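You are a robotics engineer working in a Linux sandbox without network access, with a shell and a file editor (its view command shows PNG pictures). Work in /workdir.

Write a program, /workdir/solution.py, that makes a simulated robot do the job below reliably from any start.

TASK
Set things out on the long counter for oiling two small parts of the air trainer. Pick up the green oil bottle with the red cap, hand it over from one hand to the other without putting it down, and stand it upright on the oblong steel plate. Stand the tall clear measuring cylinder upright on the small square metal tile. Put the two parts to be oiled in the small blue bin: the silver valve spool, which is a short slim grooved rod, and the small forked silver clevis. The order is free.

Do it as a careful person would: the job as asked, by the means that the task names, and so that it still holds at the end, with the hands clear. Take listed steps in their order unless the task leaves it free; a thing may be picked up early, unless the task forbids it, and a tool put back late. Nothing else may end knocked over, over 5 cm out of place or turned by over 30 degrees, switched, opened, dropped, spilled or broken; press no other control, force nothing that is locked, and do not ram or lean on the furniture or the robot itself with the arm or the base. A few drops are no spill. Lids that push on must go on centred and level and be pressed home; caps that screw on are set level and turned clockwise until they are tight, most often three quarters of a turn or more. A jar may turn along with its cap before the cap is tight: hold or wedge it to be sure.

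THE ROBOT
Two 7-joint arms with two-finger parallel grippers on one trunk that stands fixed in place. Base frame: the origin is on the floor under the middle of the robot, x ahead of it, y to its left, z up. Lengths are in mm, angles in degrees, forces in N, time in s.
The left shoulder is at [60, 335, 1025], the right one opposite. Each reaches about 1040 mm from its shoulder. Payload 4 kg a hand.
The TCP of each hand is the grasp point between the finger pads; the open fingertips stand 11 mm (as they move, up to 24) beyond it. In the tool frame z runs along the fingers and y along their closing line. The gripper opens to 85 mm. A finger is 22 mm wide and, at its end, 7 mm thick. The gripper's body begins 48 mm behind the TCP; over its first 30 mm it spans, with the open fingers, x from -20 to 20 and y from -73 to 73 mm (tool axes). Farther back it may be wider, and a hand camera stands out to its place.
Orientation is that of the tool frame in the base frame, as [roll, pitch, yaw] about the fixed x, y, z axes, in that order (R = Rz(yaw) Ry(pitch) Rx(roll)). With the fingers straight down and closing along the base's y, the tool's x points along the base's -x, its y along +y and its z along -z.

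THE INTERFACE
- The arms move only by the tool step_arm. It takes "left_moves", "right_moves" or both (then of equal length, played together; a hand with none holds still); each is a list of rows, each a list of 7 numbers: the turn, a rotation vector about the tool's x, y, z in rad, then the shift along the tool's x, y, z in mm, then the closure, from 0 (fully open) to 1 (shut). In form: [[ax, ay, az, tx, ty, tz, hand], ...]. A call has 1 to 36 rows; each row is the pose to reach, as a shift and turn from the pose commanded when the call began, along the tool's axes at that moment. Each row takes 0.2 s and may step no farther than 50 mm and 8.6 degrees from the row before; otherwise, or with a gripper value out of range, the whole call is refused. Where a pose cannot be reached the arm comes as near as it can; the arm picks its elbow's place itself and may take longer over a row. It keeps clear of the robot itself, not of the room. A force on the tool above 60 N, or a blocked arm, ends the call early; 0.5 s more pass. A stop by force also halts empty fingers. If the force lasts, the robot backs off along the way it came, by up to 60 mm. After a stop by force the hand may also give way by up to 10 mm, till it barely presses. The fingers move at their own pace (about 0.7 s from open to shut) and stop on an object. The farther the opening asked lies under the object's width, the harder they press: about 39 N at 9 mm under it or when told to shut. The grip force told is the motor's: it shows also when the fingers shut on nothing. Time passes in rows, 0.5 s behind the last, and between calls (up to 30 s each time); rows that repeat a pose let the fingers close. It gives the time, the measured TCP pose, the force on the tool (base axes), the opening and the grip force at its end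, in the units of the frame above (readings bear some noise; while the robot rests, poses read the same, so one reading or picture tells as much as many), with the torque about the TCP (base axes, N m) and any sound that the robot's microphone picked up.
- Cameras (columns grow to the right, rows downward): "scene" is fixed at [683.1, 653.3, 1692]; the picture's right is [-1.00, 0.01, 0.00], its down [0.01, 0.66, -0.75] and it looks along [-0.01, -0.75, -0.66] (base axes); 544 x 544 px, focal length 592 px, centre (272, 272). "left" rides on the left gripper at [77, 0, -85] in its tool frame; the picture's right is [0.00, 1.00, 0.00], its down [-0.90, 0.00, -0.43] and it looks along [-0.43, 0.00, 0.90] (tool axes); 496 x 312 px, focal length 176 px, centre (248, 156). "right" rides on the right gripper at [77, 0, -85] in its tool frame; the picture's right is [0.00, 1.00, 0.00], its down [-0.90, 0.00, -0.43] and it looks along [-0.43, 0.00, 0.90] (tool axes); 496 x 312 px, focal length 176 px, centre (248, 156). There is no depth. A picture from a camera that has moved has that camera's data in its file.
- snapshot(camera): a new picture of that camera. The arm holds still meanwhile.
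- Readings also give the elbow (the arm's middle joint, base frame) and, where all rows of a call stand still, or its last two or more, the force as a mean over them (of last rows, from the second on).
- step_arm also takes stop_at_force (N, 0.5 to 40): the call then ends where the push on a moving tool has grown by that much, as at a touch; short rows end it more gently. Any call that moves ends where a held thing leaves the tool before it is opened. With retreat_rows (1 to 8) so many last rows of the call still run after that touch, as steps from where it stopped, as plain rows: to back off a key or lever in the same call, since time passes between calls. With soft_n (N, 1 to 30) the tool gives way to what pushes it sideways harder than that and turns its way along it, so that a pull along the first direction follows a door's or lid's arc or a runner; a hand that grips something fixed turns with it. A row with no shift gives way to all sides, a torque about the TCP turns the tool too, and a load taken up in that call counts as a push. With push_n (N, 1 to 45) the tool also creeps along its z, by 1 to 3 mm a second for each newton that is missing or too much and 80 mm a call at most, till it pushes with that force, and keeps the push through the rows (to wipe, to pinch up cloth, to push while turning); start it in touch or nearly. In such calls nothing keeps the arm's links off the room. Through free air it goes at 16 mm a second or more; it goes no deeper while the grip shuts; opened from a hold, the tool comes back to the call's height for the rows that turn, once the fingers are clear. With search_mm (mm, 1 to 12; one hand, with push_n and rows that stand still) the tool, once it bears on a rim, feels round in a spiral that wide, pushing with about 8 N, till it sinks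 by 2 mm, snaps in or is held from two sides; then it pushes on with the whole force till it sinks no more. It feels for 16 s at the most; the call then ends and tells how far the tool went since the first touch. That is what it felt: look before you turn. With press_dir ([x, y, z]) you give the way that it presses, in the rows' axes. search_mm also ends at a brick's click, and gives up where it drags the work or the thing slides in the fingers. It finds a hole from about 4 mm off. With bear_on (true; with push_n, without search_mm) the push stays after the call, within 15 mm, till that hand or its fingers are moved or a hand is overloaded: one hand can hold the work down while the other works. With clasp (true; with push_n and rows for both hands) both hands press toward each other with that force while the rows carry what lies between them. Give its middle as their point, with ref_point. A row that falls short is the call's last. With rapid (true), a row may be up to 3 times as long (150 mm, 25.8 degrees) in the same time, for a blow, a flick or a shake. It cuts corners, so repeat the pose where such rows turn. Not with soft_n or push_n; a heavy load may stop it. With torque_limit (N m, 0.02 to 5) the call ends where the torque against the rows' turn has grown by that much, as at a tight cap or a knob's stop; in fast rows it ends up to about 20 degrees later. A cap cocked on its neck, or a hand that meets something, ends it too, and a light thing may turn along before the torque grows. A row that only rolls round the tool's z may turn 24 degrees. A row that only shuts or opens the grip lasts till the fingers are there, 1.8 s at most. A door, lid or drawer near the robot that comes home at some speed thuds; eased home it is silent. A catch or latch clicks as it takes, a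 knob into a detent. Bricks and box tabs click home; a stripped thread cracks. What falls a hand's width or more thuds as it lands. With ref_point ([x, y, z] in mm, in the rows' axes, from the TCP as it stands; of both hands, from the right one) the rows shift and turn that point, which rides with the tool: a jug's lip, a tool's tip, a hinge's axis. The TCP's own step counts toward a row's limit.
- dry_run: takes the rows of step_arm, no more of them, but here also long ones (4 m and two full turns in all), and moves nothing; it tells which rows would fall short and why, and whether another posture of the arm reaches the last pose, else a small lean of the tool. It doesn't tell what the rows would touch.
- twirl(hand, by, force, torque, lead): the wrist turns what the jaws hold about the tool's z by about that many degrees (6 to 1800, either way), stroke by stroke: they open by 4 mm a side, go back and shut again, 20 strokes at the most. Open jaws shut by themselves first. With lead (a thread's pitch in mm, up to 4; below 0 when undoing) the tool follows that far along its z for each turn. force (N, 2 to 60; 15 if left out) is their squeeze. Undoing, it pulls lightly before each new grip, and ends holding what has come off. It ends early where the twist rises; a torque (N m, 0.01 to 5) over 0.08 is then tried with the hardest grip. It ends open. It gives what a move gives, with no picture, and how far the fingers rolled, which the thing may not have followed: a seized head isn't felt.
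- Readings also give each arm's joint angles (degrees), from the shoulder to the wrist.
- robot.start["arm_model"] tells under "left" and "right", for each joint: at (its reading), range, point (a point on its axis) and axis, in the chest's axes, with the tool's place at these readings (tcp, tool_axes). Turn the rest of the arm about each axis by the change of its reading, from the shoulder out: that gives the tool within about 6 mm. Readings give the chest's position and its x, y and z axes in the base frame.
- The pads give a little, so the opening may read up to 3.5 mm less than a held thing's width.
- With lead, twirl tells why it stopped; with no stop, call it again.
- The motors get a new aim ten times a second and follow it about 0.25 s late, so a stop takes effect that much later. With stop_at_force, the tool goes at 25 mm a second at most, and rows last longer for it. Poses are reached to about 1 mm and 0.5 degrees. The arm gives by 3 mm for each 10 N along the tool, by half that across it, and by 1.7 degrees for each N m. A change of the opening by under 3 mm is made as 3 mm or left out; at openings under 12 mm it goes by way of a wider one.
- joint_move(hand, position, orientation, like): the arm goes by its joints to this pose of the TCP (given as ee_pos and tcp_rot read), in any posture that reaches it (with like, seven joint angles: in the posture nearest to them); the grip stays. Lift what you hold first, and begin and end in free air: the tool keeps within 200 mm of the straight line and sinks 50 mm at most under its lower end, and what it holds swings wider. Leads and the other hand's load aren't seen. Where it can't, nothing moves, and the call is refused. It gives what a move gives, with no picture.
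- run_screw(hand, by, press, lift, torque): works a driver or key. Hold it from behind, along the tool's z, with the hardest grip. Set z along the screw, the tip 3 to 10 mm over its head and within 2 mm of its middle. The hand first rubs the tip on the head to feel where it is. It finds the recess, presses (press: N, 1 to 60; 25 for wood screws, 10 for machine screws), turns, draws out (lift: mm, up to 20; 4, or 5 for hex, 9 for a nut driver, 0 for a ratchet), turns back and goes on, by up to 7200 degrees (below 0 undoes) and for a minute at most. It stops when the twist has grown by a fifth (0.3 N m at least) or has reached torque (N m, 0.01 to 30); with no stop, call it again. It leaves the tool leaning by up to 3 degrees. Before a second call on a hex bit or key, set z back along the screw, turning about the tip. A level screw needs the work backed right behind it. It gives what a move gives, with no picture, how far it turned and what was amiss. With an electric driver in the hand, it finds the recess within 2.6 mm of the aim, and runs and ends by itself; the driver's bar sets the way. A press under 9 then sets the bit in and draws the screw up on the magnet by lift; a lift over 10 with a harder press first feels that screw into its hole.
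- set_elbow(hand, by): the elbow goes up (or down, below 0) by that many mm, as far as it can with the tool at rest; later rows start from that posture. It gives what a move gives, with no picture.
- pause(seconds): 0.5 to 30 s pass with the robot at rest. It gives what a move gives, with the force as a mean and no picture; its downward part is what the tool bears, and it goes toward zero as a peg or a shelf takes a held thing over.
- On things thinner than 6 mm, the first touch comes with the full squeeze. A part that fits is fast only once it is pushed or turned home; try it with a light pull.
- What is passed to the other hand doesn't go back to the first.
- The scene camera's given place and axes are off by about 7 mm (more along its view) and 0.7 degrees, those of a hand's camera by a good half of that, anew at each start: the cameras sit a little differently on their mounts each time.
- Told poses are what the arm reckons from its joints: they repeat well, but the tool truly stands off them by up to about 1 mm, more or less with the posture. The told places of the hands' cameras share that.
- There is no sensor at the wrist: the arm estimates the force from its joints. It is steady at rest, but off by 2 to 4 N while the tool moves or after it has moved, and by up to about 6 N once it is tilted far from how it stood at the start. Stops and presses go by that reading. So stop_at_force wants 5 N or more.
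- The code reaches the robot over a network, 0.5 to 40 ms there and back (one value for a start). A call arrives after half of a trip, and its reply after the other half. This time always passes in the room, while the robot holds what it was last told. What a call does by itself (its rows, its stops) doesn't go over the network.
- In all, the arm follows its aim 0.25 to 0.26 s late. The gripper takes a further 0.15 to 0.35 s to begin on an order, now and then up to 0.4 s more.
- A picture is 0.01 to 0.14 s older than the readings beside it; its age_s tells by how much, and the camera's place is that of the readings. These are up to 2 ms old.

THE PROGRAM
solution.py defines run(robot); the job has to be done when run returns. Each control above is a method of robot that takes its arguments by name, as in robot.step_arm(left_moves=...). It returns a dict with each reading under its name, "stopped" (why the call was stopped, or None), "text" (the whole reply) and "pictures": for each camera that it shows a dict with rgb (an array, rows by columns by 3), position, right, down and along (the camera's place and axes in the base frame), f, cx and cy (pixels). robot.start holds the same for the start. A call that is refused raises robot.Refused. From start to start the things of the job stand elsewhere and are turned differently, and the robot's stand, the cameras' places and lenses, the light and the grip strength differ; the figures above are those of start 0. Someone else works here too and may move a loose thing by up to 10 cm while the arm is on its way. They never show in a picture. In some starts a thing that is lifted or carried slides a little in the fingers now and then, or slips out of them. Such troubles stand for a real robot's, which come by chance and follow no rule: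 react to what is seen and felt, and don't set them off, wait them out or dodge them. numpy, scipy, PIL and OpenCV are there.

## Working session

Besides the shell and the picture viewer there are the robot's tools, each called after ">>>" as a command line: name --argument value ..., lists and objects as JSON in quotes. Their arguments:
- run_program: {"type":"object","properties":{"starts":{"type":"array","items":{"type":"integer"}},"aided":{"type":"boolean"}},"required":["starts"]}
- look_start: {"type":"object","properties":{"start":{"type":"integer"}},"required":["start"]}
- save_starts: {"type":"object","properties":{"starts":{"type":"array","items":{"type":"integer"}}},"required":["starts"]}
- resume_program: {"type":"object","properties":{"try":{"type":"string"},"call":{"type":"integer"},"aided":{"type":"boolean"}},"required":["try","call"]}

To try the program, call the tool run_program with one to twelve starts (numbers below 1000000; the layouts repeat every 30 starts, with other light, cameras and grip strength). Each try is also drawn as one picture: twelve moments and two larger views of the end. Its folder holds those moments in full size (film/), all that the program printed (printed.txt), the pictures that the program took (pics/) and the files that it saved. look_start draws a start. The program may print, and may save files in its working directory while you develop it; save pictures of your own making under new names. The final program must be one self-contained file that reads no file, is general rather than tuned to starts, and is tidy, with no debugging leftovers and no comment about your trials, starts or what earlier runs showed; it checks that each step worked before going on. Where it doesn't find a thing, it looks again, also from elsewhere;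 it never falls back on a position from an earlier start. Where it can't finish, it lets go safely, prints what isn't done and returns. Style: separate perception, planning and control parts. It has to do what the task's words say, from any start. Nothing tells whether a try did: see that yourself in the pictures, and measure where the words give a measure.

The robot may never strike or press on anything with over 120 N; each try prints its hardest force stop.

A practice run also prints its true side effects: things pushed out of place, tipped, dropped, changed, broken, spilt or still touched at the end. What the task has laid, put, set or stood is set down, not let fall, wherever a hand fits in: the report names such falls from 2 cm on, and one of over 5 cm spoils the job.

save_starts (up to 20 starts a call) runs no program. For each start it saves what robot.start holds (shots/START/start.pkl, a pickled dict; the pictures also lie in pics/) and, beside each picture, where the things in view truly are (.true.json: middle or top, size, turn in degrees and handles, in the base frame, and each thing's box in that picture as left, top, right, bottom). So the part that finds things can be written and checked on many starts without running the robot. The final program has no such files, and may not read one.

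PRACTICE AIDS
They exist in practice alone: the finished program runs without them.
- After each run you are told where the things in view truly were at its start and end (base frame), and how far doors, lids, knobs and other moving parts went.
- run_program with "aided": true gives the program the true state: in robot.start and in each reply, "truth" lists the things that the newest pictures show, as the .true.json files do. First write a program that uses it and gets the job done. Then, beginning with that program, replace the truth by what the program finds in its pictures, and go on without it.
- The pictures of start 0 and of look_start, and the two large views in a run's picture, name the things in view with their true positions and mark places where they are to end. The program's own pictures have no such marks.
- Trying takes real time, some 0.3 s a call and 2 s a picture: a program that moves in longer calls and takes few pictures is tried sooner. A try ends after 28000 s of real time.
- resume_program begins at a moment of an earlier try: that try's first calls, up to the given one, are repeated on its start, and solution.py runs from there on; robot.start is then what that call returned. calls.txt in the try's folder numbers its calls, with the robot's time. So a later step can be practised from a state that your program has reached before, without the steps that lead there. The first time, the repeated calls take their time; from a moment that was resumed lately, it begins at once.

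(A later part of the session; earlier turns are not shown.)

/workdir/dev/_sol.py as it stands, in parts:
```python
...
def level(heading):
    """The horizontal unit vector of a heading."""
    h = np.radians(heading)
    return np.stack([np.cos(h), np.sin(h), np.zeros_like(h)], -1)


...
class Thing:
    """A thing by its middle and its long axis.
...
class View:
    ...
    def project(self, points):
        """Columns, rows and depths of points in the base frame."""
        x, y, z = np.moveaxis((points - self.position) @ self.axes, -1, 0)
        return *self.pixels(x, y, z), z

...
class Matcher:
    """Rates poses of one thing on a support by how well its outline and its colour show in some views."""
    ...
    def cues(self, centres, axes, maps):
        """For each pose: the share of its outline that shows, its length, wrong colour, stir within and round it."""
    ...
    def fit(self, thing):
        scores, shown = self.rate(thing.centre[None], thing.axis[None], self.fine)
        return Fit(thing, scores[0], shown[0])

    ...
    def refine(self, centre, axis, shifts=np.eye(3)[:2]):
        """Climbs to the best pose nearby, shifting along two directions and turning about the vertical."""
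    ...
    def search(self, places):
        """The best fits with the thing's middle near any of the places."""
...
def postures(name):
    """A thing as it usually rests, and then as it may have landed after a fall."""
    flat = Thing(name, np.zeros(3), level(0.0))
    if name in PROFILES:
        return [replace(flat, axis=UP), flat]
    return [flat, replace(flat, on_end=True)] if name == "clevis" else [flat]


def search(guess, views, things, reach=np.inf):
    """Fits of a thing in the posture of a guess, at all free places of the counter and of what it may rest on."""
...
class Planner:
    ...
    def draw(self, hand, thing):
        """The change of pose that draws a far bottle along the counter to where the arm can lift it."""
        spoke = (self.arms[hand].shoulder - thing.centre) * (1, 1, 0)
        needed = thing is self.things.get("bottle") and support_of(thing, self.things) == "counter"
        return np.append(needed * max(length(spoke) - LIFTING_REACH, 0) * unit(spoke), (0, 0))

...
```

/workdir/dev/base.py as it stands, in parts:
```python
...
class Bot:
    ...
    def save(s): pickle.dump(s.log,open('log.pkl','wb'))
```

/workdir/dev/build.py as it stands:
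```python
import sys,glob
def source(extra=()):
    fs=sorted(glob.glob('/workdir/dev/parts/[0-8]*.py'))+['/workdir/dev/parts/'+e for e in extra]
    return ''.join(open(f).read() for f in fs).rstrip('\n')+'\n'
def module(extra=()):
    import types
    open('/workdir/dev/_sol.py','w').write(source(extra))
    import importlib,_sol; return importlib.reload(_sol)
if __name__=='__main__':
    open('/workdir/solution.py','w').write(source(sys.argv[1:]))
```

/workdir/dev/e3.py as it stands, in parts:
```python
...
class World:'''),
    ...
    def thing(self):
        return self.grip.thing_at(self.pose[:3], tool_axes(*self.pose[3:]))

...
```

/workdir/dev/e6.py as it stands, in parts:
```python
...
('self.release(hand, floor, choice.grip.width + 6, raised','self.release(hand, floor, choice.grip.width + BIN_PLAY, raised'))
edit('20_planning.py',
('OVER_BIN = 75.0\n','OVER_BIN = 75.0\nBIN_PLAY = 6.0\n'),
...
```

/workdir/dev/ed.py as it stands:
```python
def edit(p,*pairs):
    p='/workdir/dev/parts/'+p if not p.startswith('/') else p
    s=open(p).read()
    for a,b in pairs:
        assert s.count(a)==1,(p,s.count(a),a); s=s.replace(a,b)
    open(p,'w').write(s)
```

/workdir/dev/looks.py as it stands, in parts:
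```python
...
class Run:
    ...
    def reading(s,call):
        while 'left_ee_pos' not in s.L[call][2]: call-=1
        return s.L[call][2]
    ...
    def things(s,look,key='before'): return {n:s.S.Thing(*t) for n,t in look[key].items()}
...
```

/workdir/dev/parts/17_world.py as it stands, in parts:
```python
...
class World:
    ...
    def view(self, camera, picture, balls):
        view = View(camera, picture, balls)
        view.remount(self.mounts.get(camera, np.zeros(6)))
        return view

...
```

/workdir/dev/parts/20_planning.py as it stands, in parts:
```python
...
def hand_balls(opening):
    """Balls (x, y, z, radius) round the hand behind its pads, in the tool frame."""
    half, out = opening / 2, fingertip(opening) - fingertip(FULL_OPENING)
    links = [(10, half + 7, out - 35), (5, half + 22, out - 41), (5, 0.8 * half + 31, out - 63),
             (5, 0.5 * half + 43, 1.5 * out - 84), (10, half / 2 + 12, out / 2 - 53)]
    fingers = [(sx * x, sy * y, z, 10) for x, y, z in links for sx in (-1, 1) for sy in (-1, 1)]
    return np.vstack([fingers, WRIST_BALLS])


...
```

>>> run_program --starts '[115,140,141,142,143,144,145,146,147,148,149]' --aided true

```text
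start 115: the program ran to its end; ended at 334 s after 318 calls; force stops 0; side effects: none; picture: runs/028_start115/film.png
truly, at the start (base frame, mm): air tool oil can middle [534.0, -395.0, 985.0], turned 69.0 degrees; steel slide plate middle [886.0, -221.0, 906.0], turned -129.0 degrees; measuring cylinder middle [583.0, -234.0, 985.0], turned 15.0 degrees; polished metal tile middle [855.0, -49.0, 904.0], turned -98.0 degrees; valve spool middle [875.0, 270.0, 983.0], turned -90.0 degrees; bin blue top [482.0, -80.0, 903.0], turned 71.0 degrees; rod clevis middle [700.0, -21.0, 910.0], turned -58.0 degrees; parts bin middle [482.0, -80.0, 925.0], turned 71.0 degrees
truly, at the end (base frame, mm): air tool oil can middle [887.0, -220.0, 997.0], turned 6.0 degrees; steel slide plate middle [886.0, -221.0, 906.0], turned -129.0 degrees; measuring cylinder middle [855.0, -50.0, 994.0], turned 21.0 degrees; polished metal tile middle [855.0, -49.0, 904.0], turned -98.0 degrees; valve spool middle [476.0, -83.0, 911.0], turned -62.0 degrees; bin blue top [482.0, -80.0, 903.0], turned 71.0 degrees; rod clevis middle [496.0, -73.0, 913.0], turned -65.0 degrees; counter reset button middle [703.0, 420.0, 1108.0], slid to -0.0 (shut 0.0, open 5.0); relay box stop button middle [703.0, 475.0, 1108.0], slid to -0.0 (shut 0.0, open 5.0); relay box start button middle [703.0, 530.0, 1108.0], slid to -0.0 (shut 0.0, open 5.0); relay box power switch middle [709.0, 610.0, 1148.0], turned to 0.0 degrees (shut 0.0, open 90.0)
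truly, parts that move: counter reset button slides from 0 (shut) to 5 (open) mm: -0 at the start, -0 to -0 on the way, -0 at the end; relay box stop button slides from 0 (shut) to 5 (open) mm: -0 at the start, -0 to -0 on the way, -0 at the end; relay box start button slides from 0 (shut) to 5 (open) mm: -0 at the start, -0 to -0 on the way, -0 at the end; relay box power switch turns from 0 (shut) to 90 (open) degrees: 0 at the start, 0 to 0 on the way, 0 at the end; air trainer valve lever turns from -28 (shut) to 28 (open) degrees: -28 at the start, -28 to -28 on the way, -28 at the end
17 cylinder l 36 
72 bottle l 19 
169 clevis r 21 
  call 182 moved clevis [-27.5  42.1   0. ]
Planning anew: the clevis isn't where it was.
186 clevis r 21 
243 spool l 1 
calls 319 looks 67 cpu 126

start 140: the program ran to its end; ended at 354 s after 307 calls; force stops 0; side effects: none; picture: runs/028_start140/film.png
truly, at the start (base frame, mm): air tool oil can middle [718.0, -565.0, 985.0], turned 84.0 degrees; steel slide plate middle [828.0, -169.0, 906.0], turned 120.0 degrees; measuring cylinder middle [582.0, -346.0, 985.0], turned 100.0 degrees; polished metal tile middle [759.0, -33.0, 904.0], turned -68.0 degrees; valve spool middle [879.0, 320.0, 983.0], turned -90.0 degrees; bin blue top [521.0, 44.0, 903.0], turned -161.0 degrees; rod clevis middle [720.0, -236.0, 910.0], turned 65.0 degrees; parts bin middle [521.0, 44.0, 925.0], turned -161.0 degrees
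truly, at the end (base frame, mm): air tool oil can middle [823.0, -160.0, 997.0], turned -159.0 degrees; steel slide plate middle [828.0, -169.0, 906.0], turned 120.0 degrees; measuring cylinder middle [760.0, -31.0, 994.0], turned 103.0 degrees; polished metal tile middle [759.0, -33.0, 904.0], turned -68.0 degrees; valve spool middle [498.0, 34.0, 911.0], turned -71.0 degrees; bin blue top [521.0, 44.0, 903.0], turned -161.0 degrees; rod clevis middle [537.0, 51.0, 913.0], turned 64.0 degrees
truly, parts that move: counter reset button slides from 0 (shut) to 5 (open) mm: -0 at the start, -0 to -0 on the way, -0 at the end; relay box stop button slides from 0 (shut) to 5 (open) mm: -0 at the start, -0 to -0 on the way, -0 at the end
17 bottle r -1 
128 cylinder l 36 
175 clevis r 25 
239 spool l 1 
calls 308 looks 64 cpu 134

start 141: the program ran to its end; ended at 344 s after 295 calls; force stops 0; side effects: none; picture: runs/028_start141/film.png
truly, at the start (base frame, mm): air tool oil can middle [690.0, -450.0, 985.0], turned 32.0 degrees; steel slide plate middle [773.0, -266.0, 906.0], turned -122.0 degrees; measuring cylinder middle [645.0, -94.0, 985.0], turned -17.0 degrees; polished metal tile middle [660.0, 105.0, 904.0], turned 178.0 degrees; valve spool middle [780.0, 236.0, 983.0], turned -90.0 degrees; bin blue top [525.0, 191.0, 903.0], turned -4.0 degrees; rod clevis middle [516.0, -325.0, 910.0], turned -26.0 degrees; parts bin middle [525.0, 191.0, 925.0], turned -4.0 degrees; power supply box middle [776.0, 236.0, 937.0], turned -98.0 degrees
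truly, at the end (base frame, mm): air tool oil can middle [777.0, -257.0, 997.0], turned 130.0 degrees; steel slide plate middle [773.0, -266.0, 906.0], turned -122.0 degrees; measuring cylinder middle [659.0, 106.0, 994.0], turned -17.0 degrees; polished metal tile middle [660.0, 105.0, 904.0], turned 178.0 degrees; valve spool middle [519.0, 185.0, 911.0], turned -50.0 degrees; bin blue top [525.0, 191.0, 903.0], turned -4.0 degrees; rod clevis middle [539.0, 202.0, 913.0], turned -49.0 degrees; counter reset button middle [703.0, 470.0, 1108.0], slid to -0.0 (shut 0.0, open 5.0); relay box stop button middle [703.0, 525.0, 1108.0], slid to -0.0 (shut 0.0, open 5.0); parts bin middle [525.0, 191.0, 925.0], turned -4.0 degrees; relay box start button middle [703.0, 580.0, 1108.0], slid to -0.0 (shut 0.0, open 5.0)
truly, parts that move: counter reset button slides from 0 (shut) to 5 (open) mm: -0 at the start, -0 to -0 on the way, -0 at the end; relay box stop button slides from 0 (shut) to 5 (open) mm: -0 at the start, -0 to -0 on the way, -0 at the end; relay box start button slides from 0 (shut) to 5 (open) mm: -0 at the start, -0 to -0 on the way, -0 at the end; fourth cupboard right door turns from 0 (shut) to 100 (open) degrees: 0 at the start, 0 to 0 on the way, 0 at the end; fourth cupboard left door turns from 0 (shut) to 100 (open) degrees: 0 at the start, 0 to 0 on the way, 0 at the end; relay box power switch turns from 0 (shut) to 90 (open) degrees: 0 at the start, 0 to 0 on the way, 0 at the end
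17 cylinder l 35 
68 bottle r -2 
163 clevis r 19 
223 spool l 3 
calls 296 looks 60 cpu 130

start 142: the program ran to its end; ended at 395 s after 350 calls; force stops 0; side effects: none; picture: runs/028_start142/film.png
truly, at the start (base frame, mm): air tool oil can middle [595.0, -648.0, 985.0], turned -13.0 degrees; steel slide plate middle [695.0, -383.0, 906.0], turned -115.0 degrees; measuring cylinder middle [649.0, -89.0, 985.0], turned -69.0 degrees; polished metal tile middle [661.0, -249.0, 904.0], turned -22.0 degrees; valve spool middle [780.0, 196.0, 983.0], turned -90.0 degrees; bin blue top [480.0, -53.0, 903.0], turned 8.0 degrees; rod clevis middle [582.0, -153.0, 910.0], turned -104.0 degrees; parts bin middle [480.0, -53.0, 925.0], turned 8.0 degrees; power supply box middle [776.0, 196.0, 937.0], turned -98.0 degrees
truly, at the end (base frame, mm): air tool oil can middle [697.0, -383.0, 997.0], turned -61.0 degrees; steel slide plate middle [695.0, -383.0, 906.0], turned -115.0 degrees; measuring cylinder middle [660.0, -248.0, 994.0], turned -77.0 degrees; polished metal tile middle [661.0, -249.0, 904.0], turned -22.0 degrees; valve spool middle [455.0, -58.0, 911.0], turned -81.0 degrees; bin blue top [480.0, -53.0, 903.0], turned 8.0 degrees; rod clevis middle [496.0, -47.0, 913.0], turned -126.0 degrees; relay box stop button middle [703.0, 475.0, 1108.0], slid to -0.0 (shut 0.0, open 5.0); relay box start button middle [703.0, 530.0, 1108.0], slid to -0.0 (shut 0.0, open 5.0); relay box power switch middle [709.0, 610.0, 1148.0], turned to 0.0 degrees (shut 0.0, open 90.0)
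truly, parts that move: counter reset button slides from 0 (shut) to 5 (open) mm: -0 at the start, -0 to -0 on the way, -0 at the end; relay box power switch turns from 0 (shut) to 90 (open) degrees: 0 at the start, 0 to 0 on the way, 0 at the end; relay box stop button slides from 0 (shut) to 5 (open) mm: -0 at the start, -0 to -0 on the way, -0 at the end; relay box start button slides from 0 (shut) to 5 (open) mm: -0 at the start, -0 to -0 on the way, -0 at the end; fourth cupboard right door turns from 0 (shut) to 100 (open) degrees: 0 at the start, 0 to 0 on the way, 0 at the end
17 bottle r 15 aside
59 bottle l 15 
154 cylinder l 36 
210 clevis r 21 
279 spool l 2 
calls 351 looks 71 cpu 130

start 143: the program ran to its end; ended at 395 s after 337 calls; force stops 0; side effects: none; picture: runs/028_start143/film.png
truly, at the start (base frame, mm): air tool oil can middle [809.0, -312.0, 985.0], turned -20.0 degrees; steel slide plate middle [691.0, -91.0, 906.0], turned 47.0 degrees; measuring cylinder middle [562.0, -178.0, 985.0], turned -34.0 degrees; polished metal tile middle [687.0, 201.0, 904.0], turned -14.0 degrees; valve spool middle [746.0, 370.0, 983.0], turned -90.0 degrees; bin blue top [480.0, 155.0, 903.0], turned 57.0 degrees; rod clevis middle [643.0, 94.0, 910.0], turned -130.0 degrees; parts bin middle [480.0, 155.0, 925.0], turned 57.0 degrees; power supply box middle [742.0, 370.0, 937.0], turned -98.0 degrees
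truly, at the end (base frame, mm): air tool oil can middle [691.0, -91.0, 997.0], turned 46.0 degrees; steel slide plate middle [691.0, -91.0, 906.0], turned 47.0 degrees; measuring cylinder middle [687.0, 201.0, 994.0], turned -33.0 degrees; polished metal tile middle [687.0, 201.0, 904.0], turned -14.0 degrees; valve spool middle [467.0, 133.0, 911.0], turned -33.0 degrees; bin blue top [480.0, 155.0, 903.0], turned 57.0 degrees; rod clevis middle [486.0, 169.0, 913.0], turned -77.0 degrees; counter reset button middle [703.0, 520.0, 1108.0], slid to -0.0 (shut 0.0, open 5.0); parts bin middle [480.0, 155.0, 925.0], turned 57.0 degrees; relay box stop button middle [703.0, 575.0, 1108.0], slid to -0.0 (shut 0.0, open 5.0); relay box start button middle [703.0, 630.0, 1108.0], slid to -0.0 (shut 0.0, open 5.0)
truly, parts that move: counter reset button slides from 0 (shut) to 5 (open) mm: -0 at the start, -0 to -0 on the way, -0 at the end; relay box stop button slides from 0 (shut) to 5 (open) mm: -0 at the start, -0 to -0 on the way, -0 at the end; relay box start button slides from 0 (shut) to 5 (open) mm: -0 at the start, -0 to -0 on the way, -0 at the end; fourth cupboard left door turns from 0 (shut) to 100 (open) degrees: 0 at the start, 0 to 0 on the way, 0 at the end
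17 bottle r 19 
100 clevis l 25 
  call 125 step_arm stopped in row 14 (left hand): the held thing left the tool; the commanded pose is now the
Planning anew: the left hand has no hold of the clevis.
149 cylinder l 35 
204 clevis r 22 
273 spool l 7 
calls 338 looks 65 cpu 124

start 144: the program ran to its end; ended at 500 s after 343 calls; force stops 0; side effects: none; picture: runs/028_start144/film.png
truly, at the start (base frame, mm): air tool oil can middle [545.0, -267.0, 985.0], turned 179.0 degrees; steel slide plate middle [881.0, -305.0, 906.0], turned 37.0 degrees; measuring cylinder middle [715.0, -135.0, 985.0], turned 45.0 degrees; polished metal tile middle [888.0, 131.0, 904.0], turned -5.0 degrees; valve spool middle [839.0, 370.0, 983.0], turned -90.0 degrees; bin blue top [671.0, 165.0, 903.0], turned -92.0 degrees; rod clevis middle [476.0, -184.0, 910.0], turned -40.0 degrees; parts bin middle [671.0, 165.0, 925.0], turned -92.0 degrees
truly, at the end (base frame, mm): air tool oil can middle [882.0, -307.0, 997.0], turned 102.0 degrees; steel slide plate middle [881.0, -305.0, 906.0], turned 37.0 degrees; measuring cylinder middle [887.0, 129.0, 994.0], turned 44.0 degrees; polished metal tile middle [888.0, 131.0, 904.0], turned -5.0 degrees; valve spool middle [672.0, 186.0, 911.0], turned -1.0 degrees; bin blue top [671.0, 165.0, 903.0], turned -92.0 degrees; rod clevis middle [675.0, 147.0, 913.0], turned -47.0 degrees; counter reset button middle [703.0, 520.0, 1108.0], slid to -0.0 (shut 0.0, open 5.0); relay box stop button middle [703.0, 575.0, 1108.0], slid to -0.0 (shut 0.0, open 5.0); relay box start button middle [703.0, 630.0, 1108.0], slid to -0.0 (shut 0.0, open 5.0)
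truly, parts that move: counter reset button slides from 0 (shut) to 5 (open) mm: -0 at the start, -0 to -0 on the way, -0 at the end; relay box stop button slides from 0 (shut) to 5 (open) mm: -0 at the start, -0 to -0 on the way, -0 at the end; relay box start button slides from 0 (shut) to 5 (open) mm: -0 at the start, -0 to -0 on the way, -0 at the end; relay box power switch turns from 0 (shut) to 90 (open) degrees: 0 at the start, 0 to 0 on the way, 0 at the end; air motor lever turns from -28 (shut) to 28 (open) degrees: 0 at the start, 0 to 0 on the way, 0 at the end; shock absorber rod slides from 0 (shut) to 23 (open) mm: -0 at the start, -0 to -0 on the way, -0 at the end; fourth cupboard right door turns from 0 (shut) to 100 (open) degrees: 0 at the start, 0 to 0 on the way, 0 at the end; air trainer valve lever turns from -28 (shut) to 28 (open) degrees: -28 at the start, -28 to -28 on the way, -28 at the end
  NOT FOUND spool
  NOT FOUND spool
35 bottle l 18 
  NOT FOUND spool
163 cylinder l 36 
214 clevis l 27 
284 spool l 1 
calls 344 looks 60 cpu 199

start 145: the program ran to its end; ended at 612 s after 461 calls; force stops 0; side effects: none; picture: runs/028_start145/film.png
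truly, at the start (base frame, mm): air tool oil can middle [534.0, -395.0, 985.0], turned 69.0 degrees; steel slide plate middle [886.0, -221.0, 906.0], turned -129.0 degrees; measuring cylinder middle [583.0, -234.0, 985.0], turned 15.0 degrees; polished metal tile middle [855.0, -49.0, 904.0], turned -98.0 degrees; valve spool middle [875.0, 270.0, 983.0], turned -90.0 degrees; bin blue top [482.0, -80.0, 903.0], turned 71.0 degrees; rod clevis middle [700.0, -21.0, 910.0], turned -58.0 degrees; parts bin middle [482.0, -80.0, 925.0], turned 71.0 degrees
truly, at the end (base frame, mm): air tool oil can middle [887.0, -220.0, 997.0], turned 28.0 degrees; steel slide plate middle [886.0, -221.0, 906.0], turned -129.0 degrees; measuring cylinder middle [855.0, -49.0, 994.0], turned 14.0 degrees; polished metal tile middle [855.0, -49.0, 904.0], turned -98.0 degrees; valve spool middle [465.0, -89.0, 911.0], turned -64.0 degrees; bin blue top [482.0, -80.0, 903.0], turned 71.0 degrees; rod clevis middle [499.0, -73.0, 913.0], turned -62.0 degrees; counter reset button middle [703.0, 420.0, 1108.0], slid to -0.0 (shut 0.0, open 5.0); relay box stop button middle [703.0, 475.0, 1108.0], slid to -0.0 (shut 0.0, open 5.0); relay box start button middle [703.0, 530.0, 1108.0], slid to -0.0 (shut 0.0, open 5.0)
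truly, parts that move: counter reset button slides from 0 (shut) to 5 (open) mm: -0 at the start, -0 to -0 on the way, -0 at the end; relay box stop button slides from 0 (shut) to 5 (open) mm: -0 at the start, -0 to -0 on the way, -0 at the end; relay box start button slides from 0 (shut) to 5 (open) mm: -0 at the start, -0 to -0 on the way, -0 at the end
17 cylinder l 36 
72 bottle l 19 
  call 150 slid bottle to 85
177 clevis r 21 
  call 182 WRONG plate [ 5.1 -5.   0. ] tilt 0
  call 198 step_arm stopped in row 5 (right hand): the held thing left the tool; the commanded pose is now the
Planning anew: the right hand has no hold of the clevis.
223 clevis r 21 
289 spool l -1 
  call 318 step_arm stopped in row 16 (left hand): the held thing left the tool; the commanded pose is now the
Planning anew: the left hand has no hold of the spool.
344 spool l 24 
  call 365 step_arm stopped in row 2 (left hand): the held thing left the tool; the commanded pose is now the 
Planning anew: the left hand has no hold of the spool.
390 spool l 25 
calls 462 looks 83 cpu 211

start 146: the program ran to its end; ended at 473 s after 395 calls; force stops 0; side effects: none; picture: runs/028_start146/film.png
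truly, at the start (base frame, mm): air tool oil can middle [627.0, -597.0, 985.0], turned -46.0 degrees; steel slide plate middle [689.0, -300.0, 906.0], turned 63.0 degrees; measuring cylinder middle [552.0, -145.0, 985.0], turned -134.0 degrees; polished metal tile middle [774.0, 37.0, 904.0], turned 89.0 degrees; valve spool middle [907.0, 270.0, 983.0], turned -90.0 degrees; bin blue top [648.0, 16.0, 903.0], turned 98.0 degrees; rod clevis middle [455.0, -79.0, 910.0], turned 52.0 degrees; parts bin middle [648.0, 16.0, 925.0], turned 98.0 degrees
truly, at the end (base frame, mm): air tool oil can middle [689.0, -299.0, 997.0], turned 65.0 degrees; steel slide plate middle [689.0, -300.0, 906.0], turned 63.0 degrees; measuring cylinder middle [777.0, 36.0, 994.0], turned -125.0 degrees; polished metal tile middle [774.0, 37.0, 904.0], turned 89.0 degrees; valve spool middle [628.0, 10.0, 911.0], turned -81.0 degrees; bin blue top [648.0, 16.0, 903.0], turned 98.0 degrees; rod clevis middle [663.0, 20.0, 913.0], turned 53.0 degrees; relay box stop button middle [703.0, 475.0, 1108.0], slid to -0.0 (shut 0.0, open 5.0); relay box start button middle [703.0, 530.0, 1108.0], slid to -0.0 (shut 0.0, open 5.0); relay box power switch middle [709.0, 610.0, 1148.0], turned to 0.0 degrees (shut 0.0, open 90.0)
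truly, parts that move: counter reset button slides from 0 (shut) to 5 (open) mm: -0 at the start, -0 to -0 on the way, -0 at the end; relay box power switch turns from 0 (shut) to 90 (open) degrees: 0 at the start, 0 to 0 on the way, 0 at the end; relay box stop button slides from 0 (shut) to 5 (open) mm: -0 at the start, -0 to -0 on the way, -0 at the end; relay box start button slides from 0 (shut) to 5 (open) mm: -0 at the start, -0 to -0 on the way, -0 at the end; air trainer valve lever turns from -28 (shut) to 28 (open) degrees: -28 at the start, -28 to -28 on the way, -28 at the end
17 cylinder l 36 
  call 45 slid cylinder to 146
Planning anew: the load has slid too far in the left hand.
57 cylinder l 36 
  call 72 WRONG cylinder [ 0.6 -0.7 13.7] tilt 8
  call 76 slid cylinder to 122
  call 76 WRONG cylinder [  7.7  -5.6 -14.5] tilt 8
99 bottle r 8 
204 clevis r 34 
265 spool l -0 
Planning anew: the left hand has no hold of the spool.
313 spool l -2 
calls 396 looks 77 cpu 166

start 147: the program ran to its end; ended at 370 s after 300 calls; force stops 0; side effects: none; picture: runs/028_start147/film.png
truly, at the start (base frame, mm): air tool oil can middle [504.0, -423.0, 985.0], turned 121.0 degrees; steel slide plate middle [779.0, -100.0, 906.0], turned 66.0 degrees; measuring cylinder middle [543.0, -306.0, 985.0], turned -50.0 degrees; polished metal tile middle [751.0, 43.0, 904.0], turned 103.0 degrees; valve spool middle [691.0, 320.0, 983.0], turned -90.0 degrees; bin blue top [489.0, 184.0, 903.0], turned 108.0 degrees; rod clevis middle [535.0, -12.0, 910.0], turned 72.0 degrees; parts bin middle [489.0, 184.0, 925.0], turned 108.0 degrees; power supply box middle [687.0, 320.0, 937.0], turned -98.0 degrees
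truly, at the end (base frame, mm): air tool oil can middle [780.0, -99.0, 997.0], turned 140.0 degrees; steel slide plate middle [779.0, -100.0, 906.0], turned 66.0 degrees; measuring cylinder middle [752.0, 42.0, 994.0], turned -50.0 degrees; polished metal tile middle [751.0, 43.0, 904.0], turned 103.0 degrees; valve spool middle [496.0, 160.0, 911.0], turned -163.0 degrees; bin blue top [489.0, 184.0, 903.0], turned 108.0 degrees; rod clevis middle [489.0, 197.0, 913.0], turned 62.0 degrees; counter reset button middle [703.0, 470.0, 1108.0], slid to -0.0 (shut 0.0, open 5.0); parts bin middle [489.0, 184.0, 925.0], turned 108.0 degrees; relay box stop button middle [703.0, 525.0, 1108.0], slid to -0.0 (shut 0.0, open 5.0); relay box start button middle [703.0, 580.0, 1108.0], slid to -0.0 (shut 0.0, open 5.0); power supply box middle [687.0, 320.0, 937.0], turned -98.0 degrees
truly, parts that move: counter reset button slides from 0 (shut) to 5 (open) mm: -0 at the start, -0 to -0 on the way, -0 at the end; relay box stop button slides from 0 (shut) to 5 (open) mm: -0 at the start, -0 to -0 on the way, -0 at the end; relay box start button slides from 0 (shut) to 5 (open) mm: -0 at the start, -0 to -0 on the way, -0 at the end; fourth cupboard left door turns from 0 (shut) to 100 (open) degrees: 0 at the start, 0 to 0 on the way, 0 at the end
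17 cylinder l 36 
72 bottle l 19 
168 clevis l 20 
230 spool l 4 
calls 301 looks 62 cpu 159

start 148: the program ran to its end; ended at 326 s after 314 calls; force stops 0; side effects: none; picture: runs/028_start148/film.png
truly, at the start (base frame, mm): air tool oil can middle [534.0, -459.0, 985.0], turned 13.0 degrees; steel slide plate middle [882.0, -409.0, 906.0], turned -3.0 degrees; measuring cylinder middle [482.0, -235.0, 985.0], turned -150.0 degrees; polished metal tile middle [613.0, -229.0, 904.0], turned 77.0 degrees; valve spool middle [780.0, 198.0, 983.0], turned -90.0 degrees; bin blue top [465.0, 174.0, 903.0], turned -120.0 degrees; rod clevis middle [617.0, -353.0, 910.0], turned -86.0 degrees; parts bin middle [465.0, 174.0, 925.0], turned -120.0 degrees; power supply box middle [776.0, 198.0, 937.0], turned -98.0 degrees
truly, at the end (base frame, mm): air tool oil can middle [883.0, -411.0, 997.0], turned -63.0 degrees; steel slide plate middle [882.0, -409.0, 906.0], turned -3.0 degrees; measuring cylinder middle [612.0, -228.0, 994.0], turned -143.0 degrees; polished metal tile middle [613.0, -229.0, 904.0], turned 77.0 degrees; valve spool middle [444.0, 141.0, 911.0], turned -29.0 degrees; bin blue top [464.0, 174.0, 903.0], turned -120.0 degrees; rod clevis middle [467.0, 190.0, 913.0], turned -74.0 degrees; counter reset button middle [703.0, 470.0, 1108.0], slid to -0.0 (shut 0.0, open 5.0); parts bin middle [464.0, 174.0, 925.0], turned -120.0 degrees; relay box stop button middle [703.0, 525.0, 1108.0], slid to -0.0 (shut 0.0, open 5.0); relay box start button middle [703.0, 580.0, 1108.0], slid to -0.0 (shut 0.0, open 5.0)
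truly, parts that move: counter reset button slides from 0 (shut) to 5 (open) mm: -0 at the start, -0 to -0 on the way, -0 at the end; relay box stop button slides from 0 (shut) to 5 (open) mm: -0 at the start, -0 to -0 on the way, -0 at the end; relay box start button slides from 0 (shut) to 5 (open) mm: -0 at the start, -0 to -0 on the way, -0 at the end; air motor lever turns from -28 (shut) to 28 (open) degrees: 0 at the start, 0 to 0 on the way, 0 at the end; fourth cupboard left door turns from 0 (shut) to 100 (open) degrees: 0 at the start, 0 to 0 on the way, 0 at the end
17 cylinder l 36 
64 bottle l 12 
157 clevis r 26 
231 spool l 0 
  call 310 moved spool [-6.6 -9.5  0. ]
calls 315 looks 66 cpu 117

start 149: the program ran to its end; ended at 345 s after 310 calls; force stops 0; side effects: none; picture: runs/028_start149/film.png
truly, at the start (base frame, mm): air tool oil can middle [483.0, -514.0, 985.0], turned -38.0 degrees; steel slide plate middle [659.0, -230.0, 906.0], turned 52.0 degrees; measuring cylinder middle [527.0, -214.0, 985.0], turned -70.0 degrees; polished metal tile middle [693.0, 114.0, 904.0], turned 134.0 degrees; valve spool middle [672.0, 270.0, 983.0], turned -90.0 degrees; bin blue top [494.0, 171.0, 903.0], turned 53.0 degrees; rod clevis middle [487.0, -83.0, 910.0], turned 75.0 degrees; parts bin middle [494.0, 171.0, 925.0], turned 53.0 degrees; power supply box middle [668.0, 270.0, 937.0], turned -98.0 degrees
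truly, at the end (base frame, mm): air tool oil can middle [661.0, -231.0, 997.0], turned 23.0 degrees; steel slide plate middle [659.0, -230.0, 906.0], turned 52.0 degrees; measuring cylinder middle [693.0, 114.0, 994.0], turned -39.0 degrees; polished metal tile middle [693.0, 114.0, 904.0], turned 134.0 degrees; valve spool middle [513.0, 172.0, 911.0], turned -82.0 degrees; bin blue top [494.0, 171.0, 903.0], turned 53.0 degrees; rod clevis middle [488.0, 169.0, 913.0], turned 98.0 degrees; relay box start button middle [703.0, 530.0, 1108.0], slid to -0.0 (shut 0.0, open 5.0); parts bin middle [494.0, 171.0, 925.0], turned 53.0 degrees; power supply box middle [668.0, 270.0, 937.0], turned -98.0 degrees; valve body middle [672.0, -530.0, 917.0], turned -90.0 degrees
truly, parts that move: counter reset button slides from 0 (shut) to 5 (open) mm: -0 at the start, -0 to -0 on the way, -0 at the end; relay box start button slides from 0 (shut) to 5 (open) mm: -0 at the start, -0 to -0 on the way, -0 at the end; fourth cupboard left door turns from 0 (shut) to 100 (open) degrees: 0 at the start, 0 to 0 on the way, 0 at the end; relay box stop button slides from 0 (shut) to 5 (open) mm: -0 at the start, -0 to -0 on the way, -0 at the end
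17 cylinder l 36 
68 clevis l 21 
138 bottle r 19 
245 spool l 7 
calls 311 looks 65 cpu 128
```

```bash
cd /workdir/dev; export OMP_NUM_THREADS=1 OPENBLAS_NUM_THREADS=1; cat > /tmp/s144.py <<'E'
import build,data,looks,numpy as np,sys,cv2
from PIL import Image
S=build.module()
np.set_printoptions(precision=2,suppress=True,linewidth=200)
R=looks.Run(S,'028_start144')
calls=[i for i,(n,k,r,T) in enumerate(R.L[:36]) if n=='snapshot']
V=[R.view(c) for c in calls]
th=R.things(R.looks[0]); print({n:(t.centre,t.yaw) for n,t in th.items()})
T=R.L[35][3]; print(T['spool'],T['supply'])
sp=S.Thing('spool',np.array(T['spool']['centre'],float),S.level(float(T['spool']['yaw'])))
ims=[]
for c,v in zip(calls,V):
    m=S.Matcher(sp,[v],th,'supply'); cu=[float(x[0]) for x in m.cues(sp.centre[None],sp.axis[None],m.fine)]
    print(c,v.camera,np.array(cu),'%.2f'%m.fit(sp).score)
    if cu[1]>0:
        im=data.draw(S,v,[],6); cc,r,d=v.project(sp.centre); cc,r=int(np.clip(cc*6,150,im.shape[1]-150)),int(np.clip(r*6,150,im.shape[0]-150))
        ims.append(im[r-150:r+150,cc-150:cc+150])
for vs in (V[:9],V):
    m=S.Matcher(sp,vs,th,'supply'); f=m.refine(sp.centre,sp.axis); print(f.thing.centre,f.score,f.shown,f.weight,[float(x[0]) for x in m.cues(f.thing.centre[None],f.thing.axis[None],m.fine)])
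    fits=S.search(S.postures('spool')[0],vs,th)
    for f in sorted(fits,key=lambda f:-f.weight)[:4]: print('   ',f.thing.centre,'%.3f %.0f %.3f'%(f.score,f.shown,f.weight))
while len(ims)%5: ims.append(0*ims[0])
Image.fromarray(np.vstack([np.hstack(ims[i:i+5]) for i in range(0,len(ims),5)])).save('/tmp/b1.png')
E
PYTHONPATH=.:$PYTHONPATH python3 /tmp/s144.py
```

```text
{'bottle': (array([ 544.88, -267.5 ,  985.  ]), np.float64(0.0)), 'bin': (array([671.88, 162.75, 925.  ]), np.float64(-1.671126902464901)), 'valve': (array([ 842.12, -429.  ,  918.  ]), np.float64(91.17741835976081)), 'supply': (array([839.38, 368.75, 937.5 ]), np.float64(84.01107353207904)), 'plate': (array([ 881.5 , -307.12,  906.  ]), np.float64(36.42374554760233)), 'tile': (array([888.12, 130.  , 904.5 ]), np.float64(84.82461107600861)), 'clevis': (array([ 477., -185.,  910.]), np.float64(-39.536841056730765)), 'cylinder': (array([ 715.38, -136.12,  985.  ]), np.float64(0.0))}
{'name': 'valve spool', 'centre': [839.0, 370.0, 983.0], 'size': [70.0, 16.0, 16.0], 'yaw': -90.0, 'tilt': 0, 'foot_top_z': [975.0, 991.0], 'call': 35} {'name': 'power supply box', 'centre': [835.0, 371.0, 937.0], 'size': [130.0, 88.0, 75.0], 'yaw': -98.0, 'tilt': 0, 'foot_top_z': [900.0, 975.0], 'call': 24}
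2 left [0.  0.  0.  0.2 0.2] 0.00
4 left [  0.18 161.26   0.     0.85   0.25] 0.21
6 left [ 0.07 90.88  0.    0.22  0.75] 0.00
8 left [0.  0.  0.  0.2 0.2] 0.00
10 right [0.  0.  0.  0.2 0.2] 0.00
12 right [0.  0.  0.  0.2 0.2] 0.00
14 right [0.  0.  0.  0.2 0.2] 0.00
16 right [0.  0.  0.  0.2 0.2] 0.00
17 scene [ 0.26 89.19  0.    0.86  0.67] 0.06
19 left [0.  0.  0.  0.2 0.2] 0.00
21 left [  0.21 203.02   0.     0.9    0.14] 0.33
23 left [0.  0.  0.  0.2 0.2] 0.00
26 left [0.  0.  0.  0.2 0.2] 0.00
28 right [0.  0.  0.  0.2 0.2] 0.00
30 right [0.  0.  0.  0.2 0.2] 0.00
32 right [0.  0.  0.  0.2 0.2] 0.00
34 right [0.  0.  0.  0.2 0.2] 0.00
35 scene [ 0.26 89.19  0.    0.86  0.67] 0.06
[839.38 367.62 983.  ] 0.10918597869044937 353.19310760498047 0.059038796753336946 [0.25919746976843533, 353.19310760498047, 0.0, 0.7376548770994079, 0.4814655526118526]
    [885.62  99.88 917.  ] 0.095 553 0.061
    [839.5 367.5 983. ] 0.112 354 0.061
    [ 827.38 -469.    908.  ] 0.094 308 0.048
    [ 394.12 -257.    908.  ] 0.063 813 0.046
[839.62 367.88 983.  ] 0.17483513247205926 646.6557540893555 0.11942899405791833 [0.29702290283158517, 646.6557540893555, 0.0, 0.8124543342742542, 0.4383966562828765]
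    [839.5  367.62 983.  ] 0.177 645 0.121
    [839.5  367.62 983.  ] 0.177 645 0.121
    [885.88  99.38 917.  ] 0.080 1142 0.064
    [839.75 396.   983.  ] 0.089 582 0.059
```

View /tmp/b1.png

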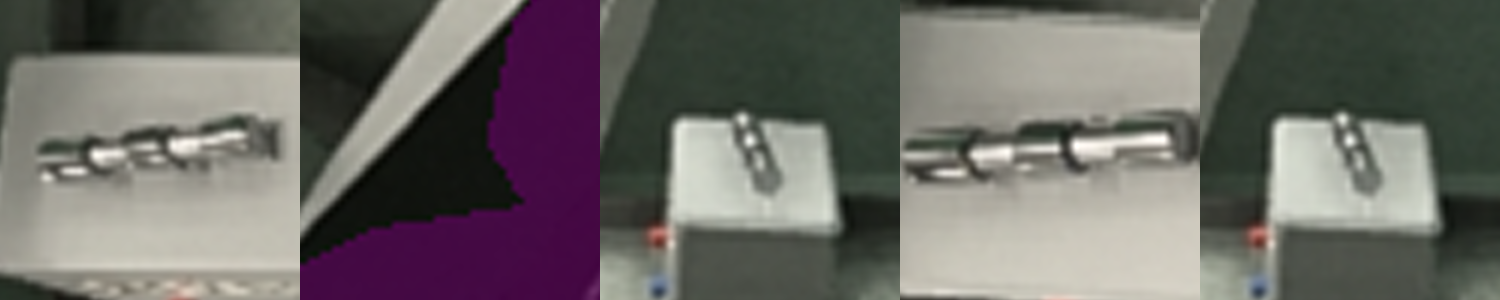

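```bash
cd /workdir/dev; export OMP_NUM_THREADS=1 OPENBLAS_NUM_THREADS=1; cat > /tmp/mask.py <<'E'
import build,data,looks,numpy as np,sys,cv2
from PIL import Image
S=build.module()
R=looks.Run(S,'028_start147')
seen={}
for c,(n,k,r,T) in enumerate(R.L):
    if n=='snapshot' and k['camera']!='scene':
        o=int(R.reading(c)[k['camera']+'_opening']//8)
        if o not in seen: seen[o]=c
ims=[]
for o,c in sorted(seen.items())[-6:]:
    v=R.view(c); im=cv2.resize(np.uint8(255*(v.rgb/255)**.6),None,fx=1.5,fy=1.5); m=cv2.resize(np.uint8(v.free),None,fx=1.5,fy=1.5)
    cv2.drawContours(im,cv2.findContours(m,cv2.RETR_LIST,cv2.CHAIN_APPROX_NONE)[0],-1,(255,0,255),1); cv2.putText(im,'%s %.0f'%(v.camera,R.reading(c)[v.camera+'_opening']),(10,30),0,1,(255,255,0),2); ims.append(im)
while len(ims)%2: ims.append(0*ims[0])
Image.fromarray(np.vstack([np.hstack(ims[i:i+2]) for i in range(0,len(ims),2)])).save('/tmp/b1.png')
E
PYTHONPATH=.:$PYTHONPATH python3 /tmp/mask.py
```

```text
(no output)
```

View /tmp/b1.png

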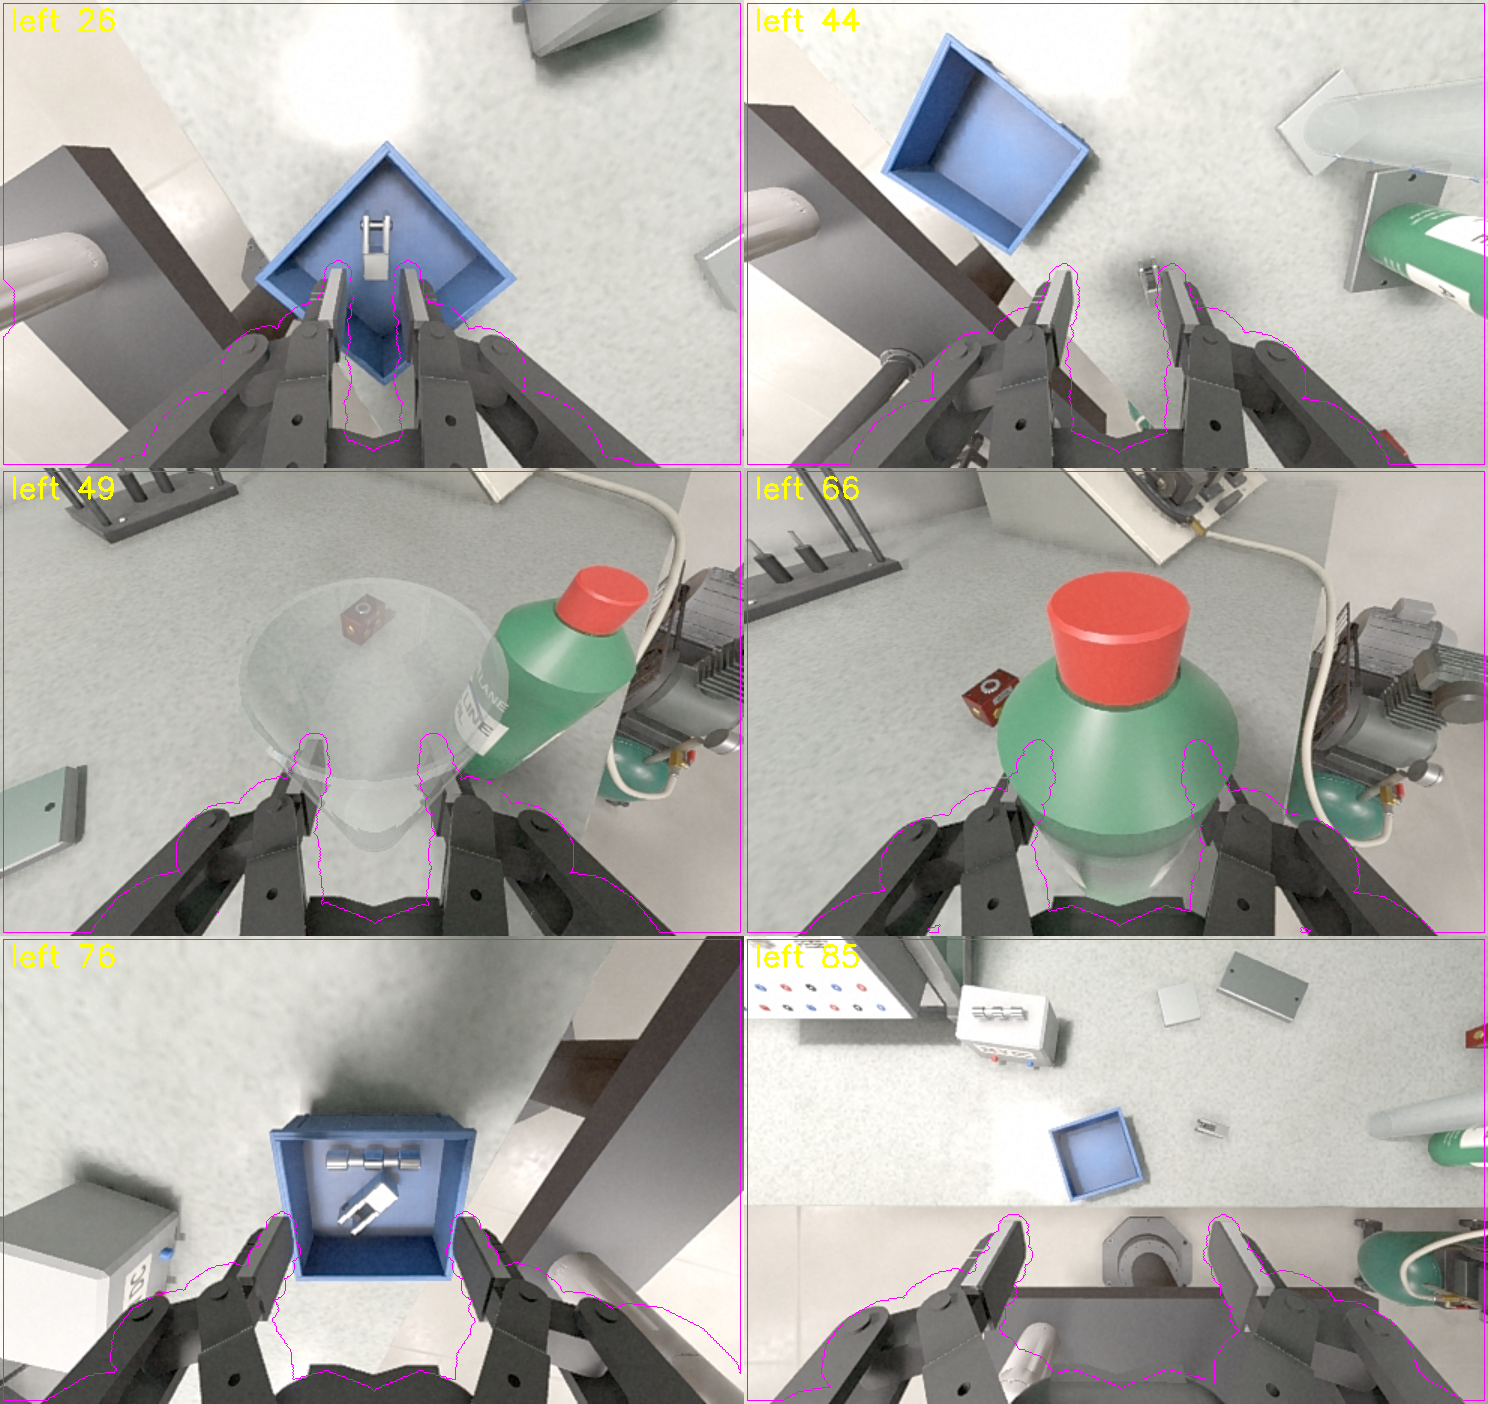

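```bash
cd /workdir/dev; export OMP_NUM_THREADS=1 OPENBLAS_NUM_THREADS=1; python3 - <<'E'
from ed import edit
edit('20_planning.py',
('''    links = [(10, half + 7, out - 35), (5, half + 22, out - 41), (5, 0.8 * half + 31, out - 63),
             (5, 0.5 * half + 43, 1.5 * out - 84), (10, half / 2 + 12, out / 2 - 53)]
''','''    links = [(10, half + 7, out - 35), (5, half + 22, out - 41), (7, 0.9 * half + 27, out - 52),
             (5, 0.8 * half + 31, out - 63), (5, 0.5 * half + 43, 1.5 * out - 84), (10, half / 2 + 12, out / 2 - 53)]
'''))
E
PYTHONPATH=.:$PYTHONPATH python3 /tmp/mask.py
```

```text
(no output)
```

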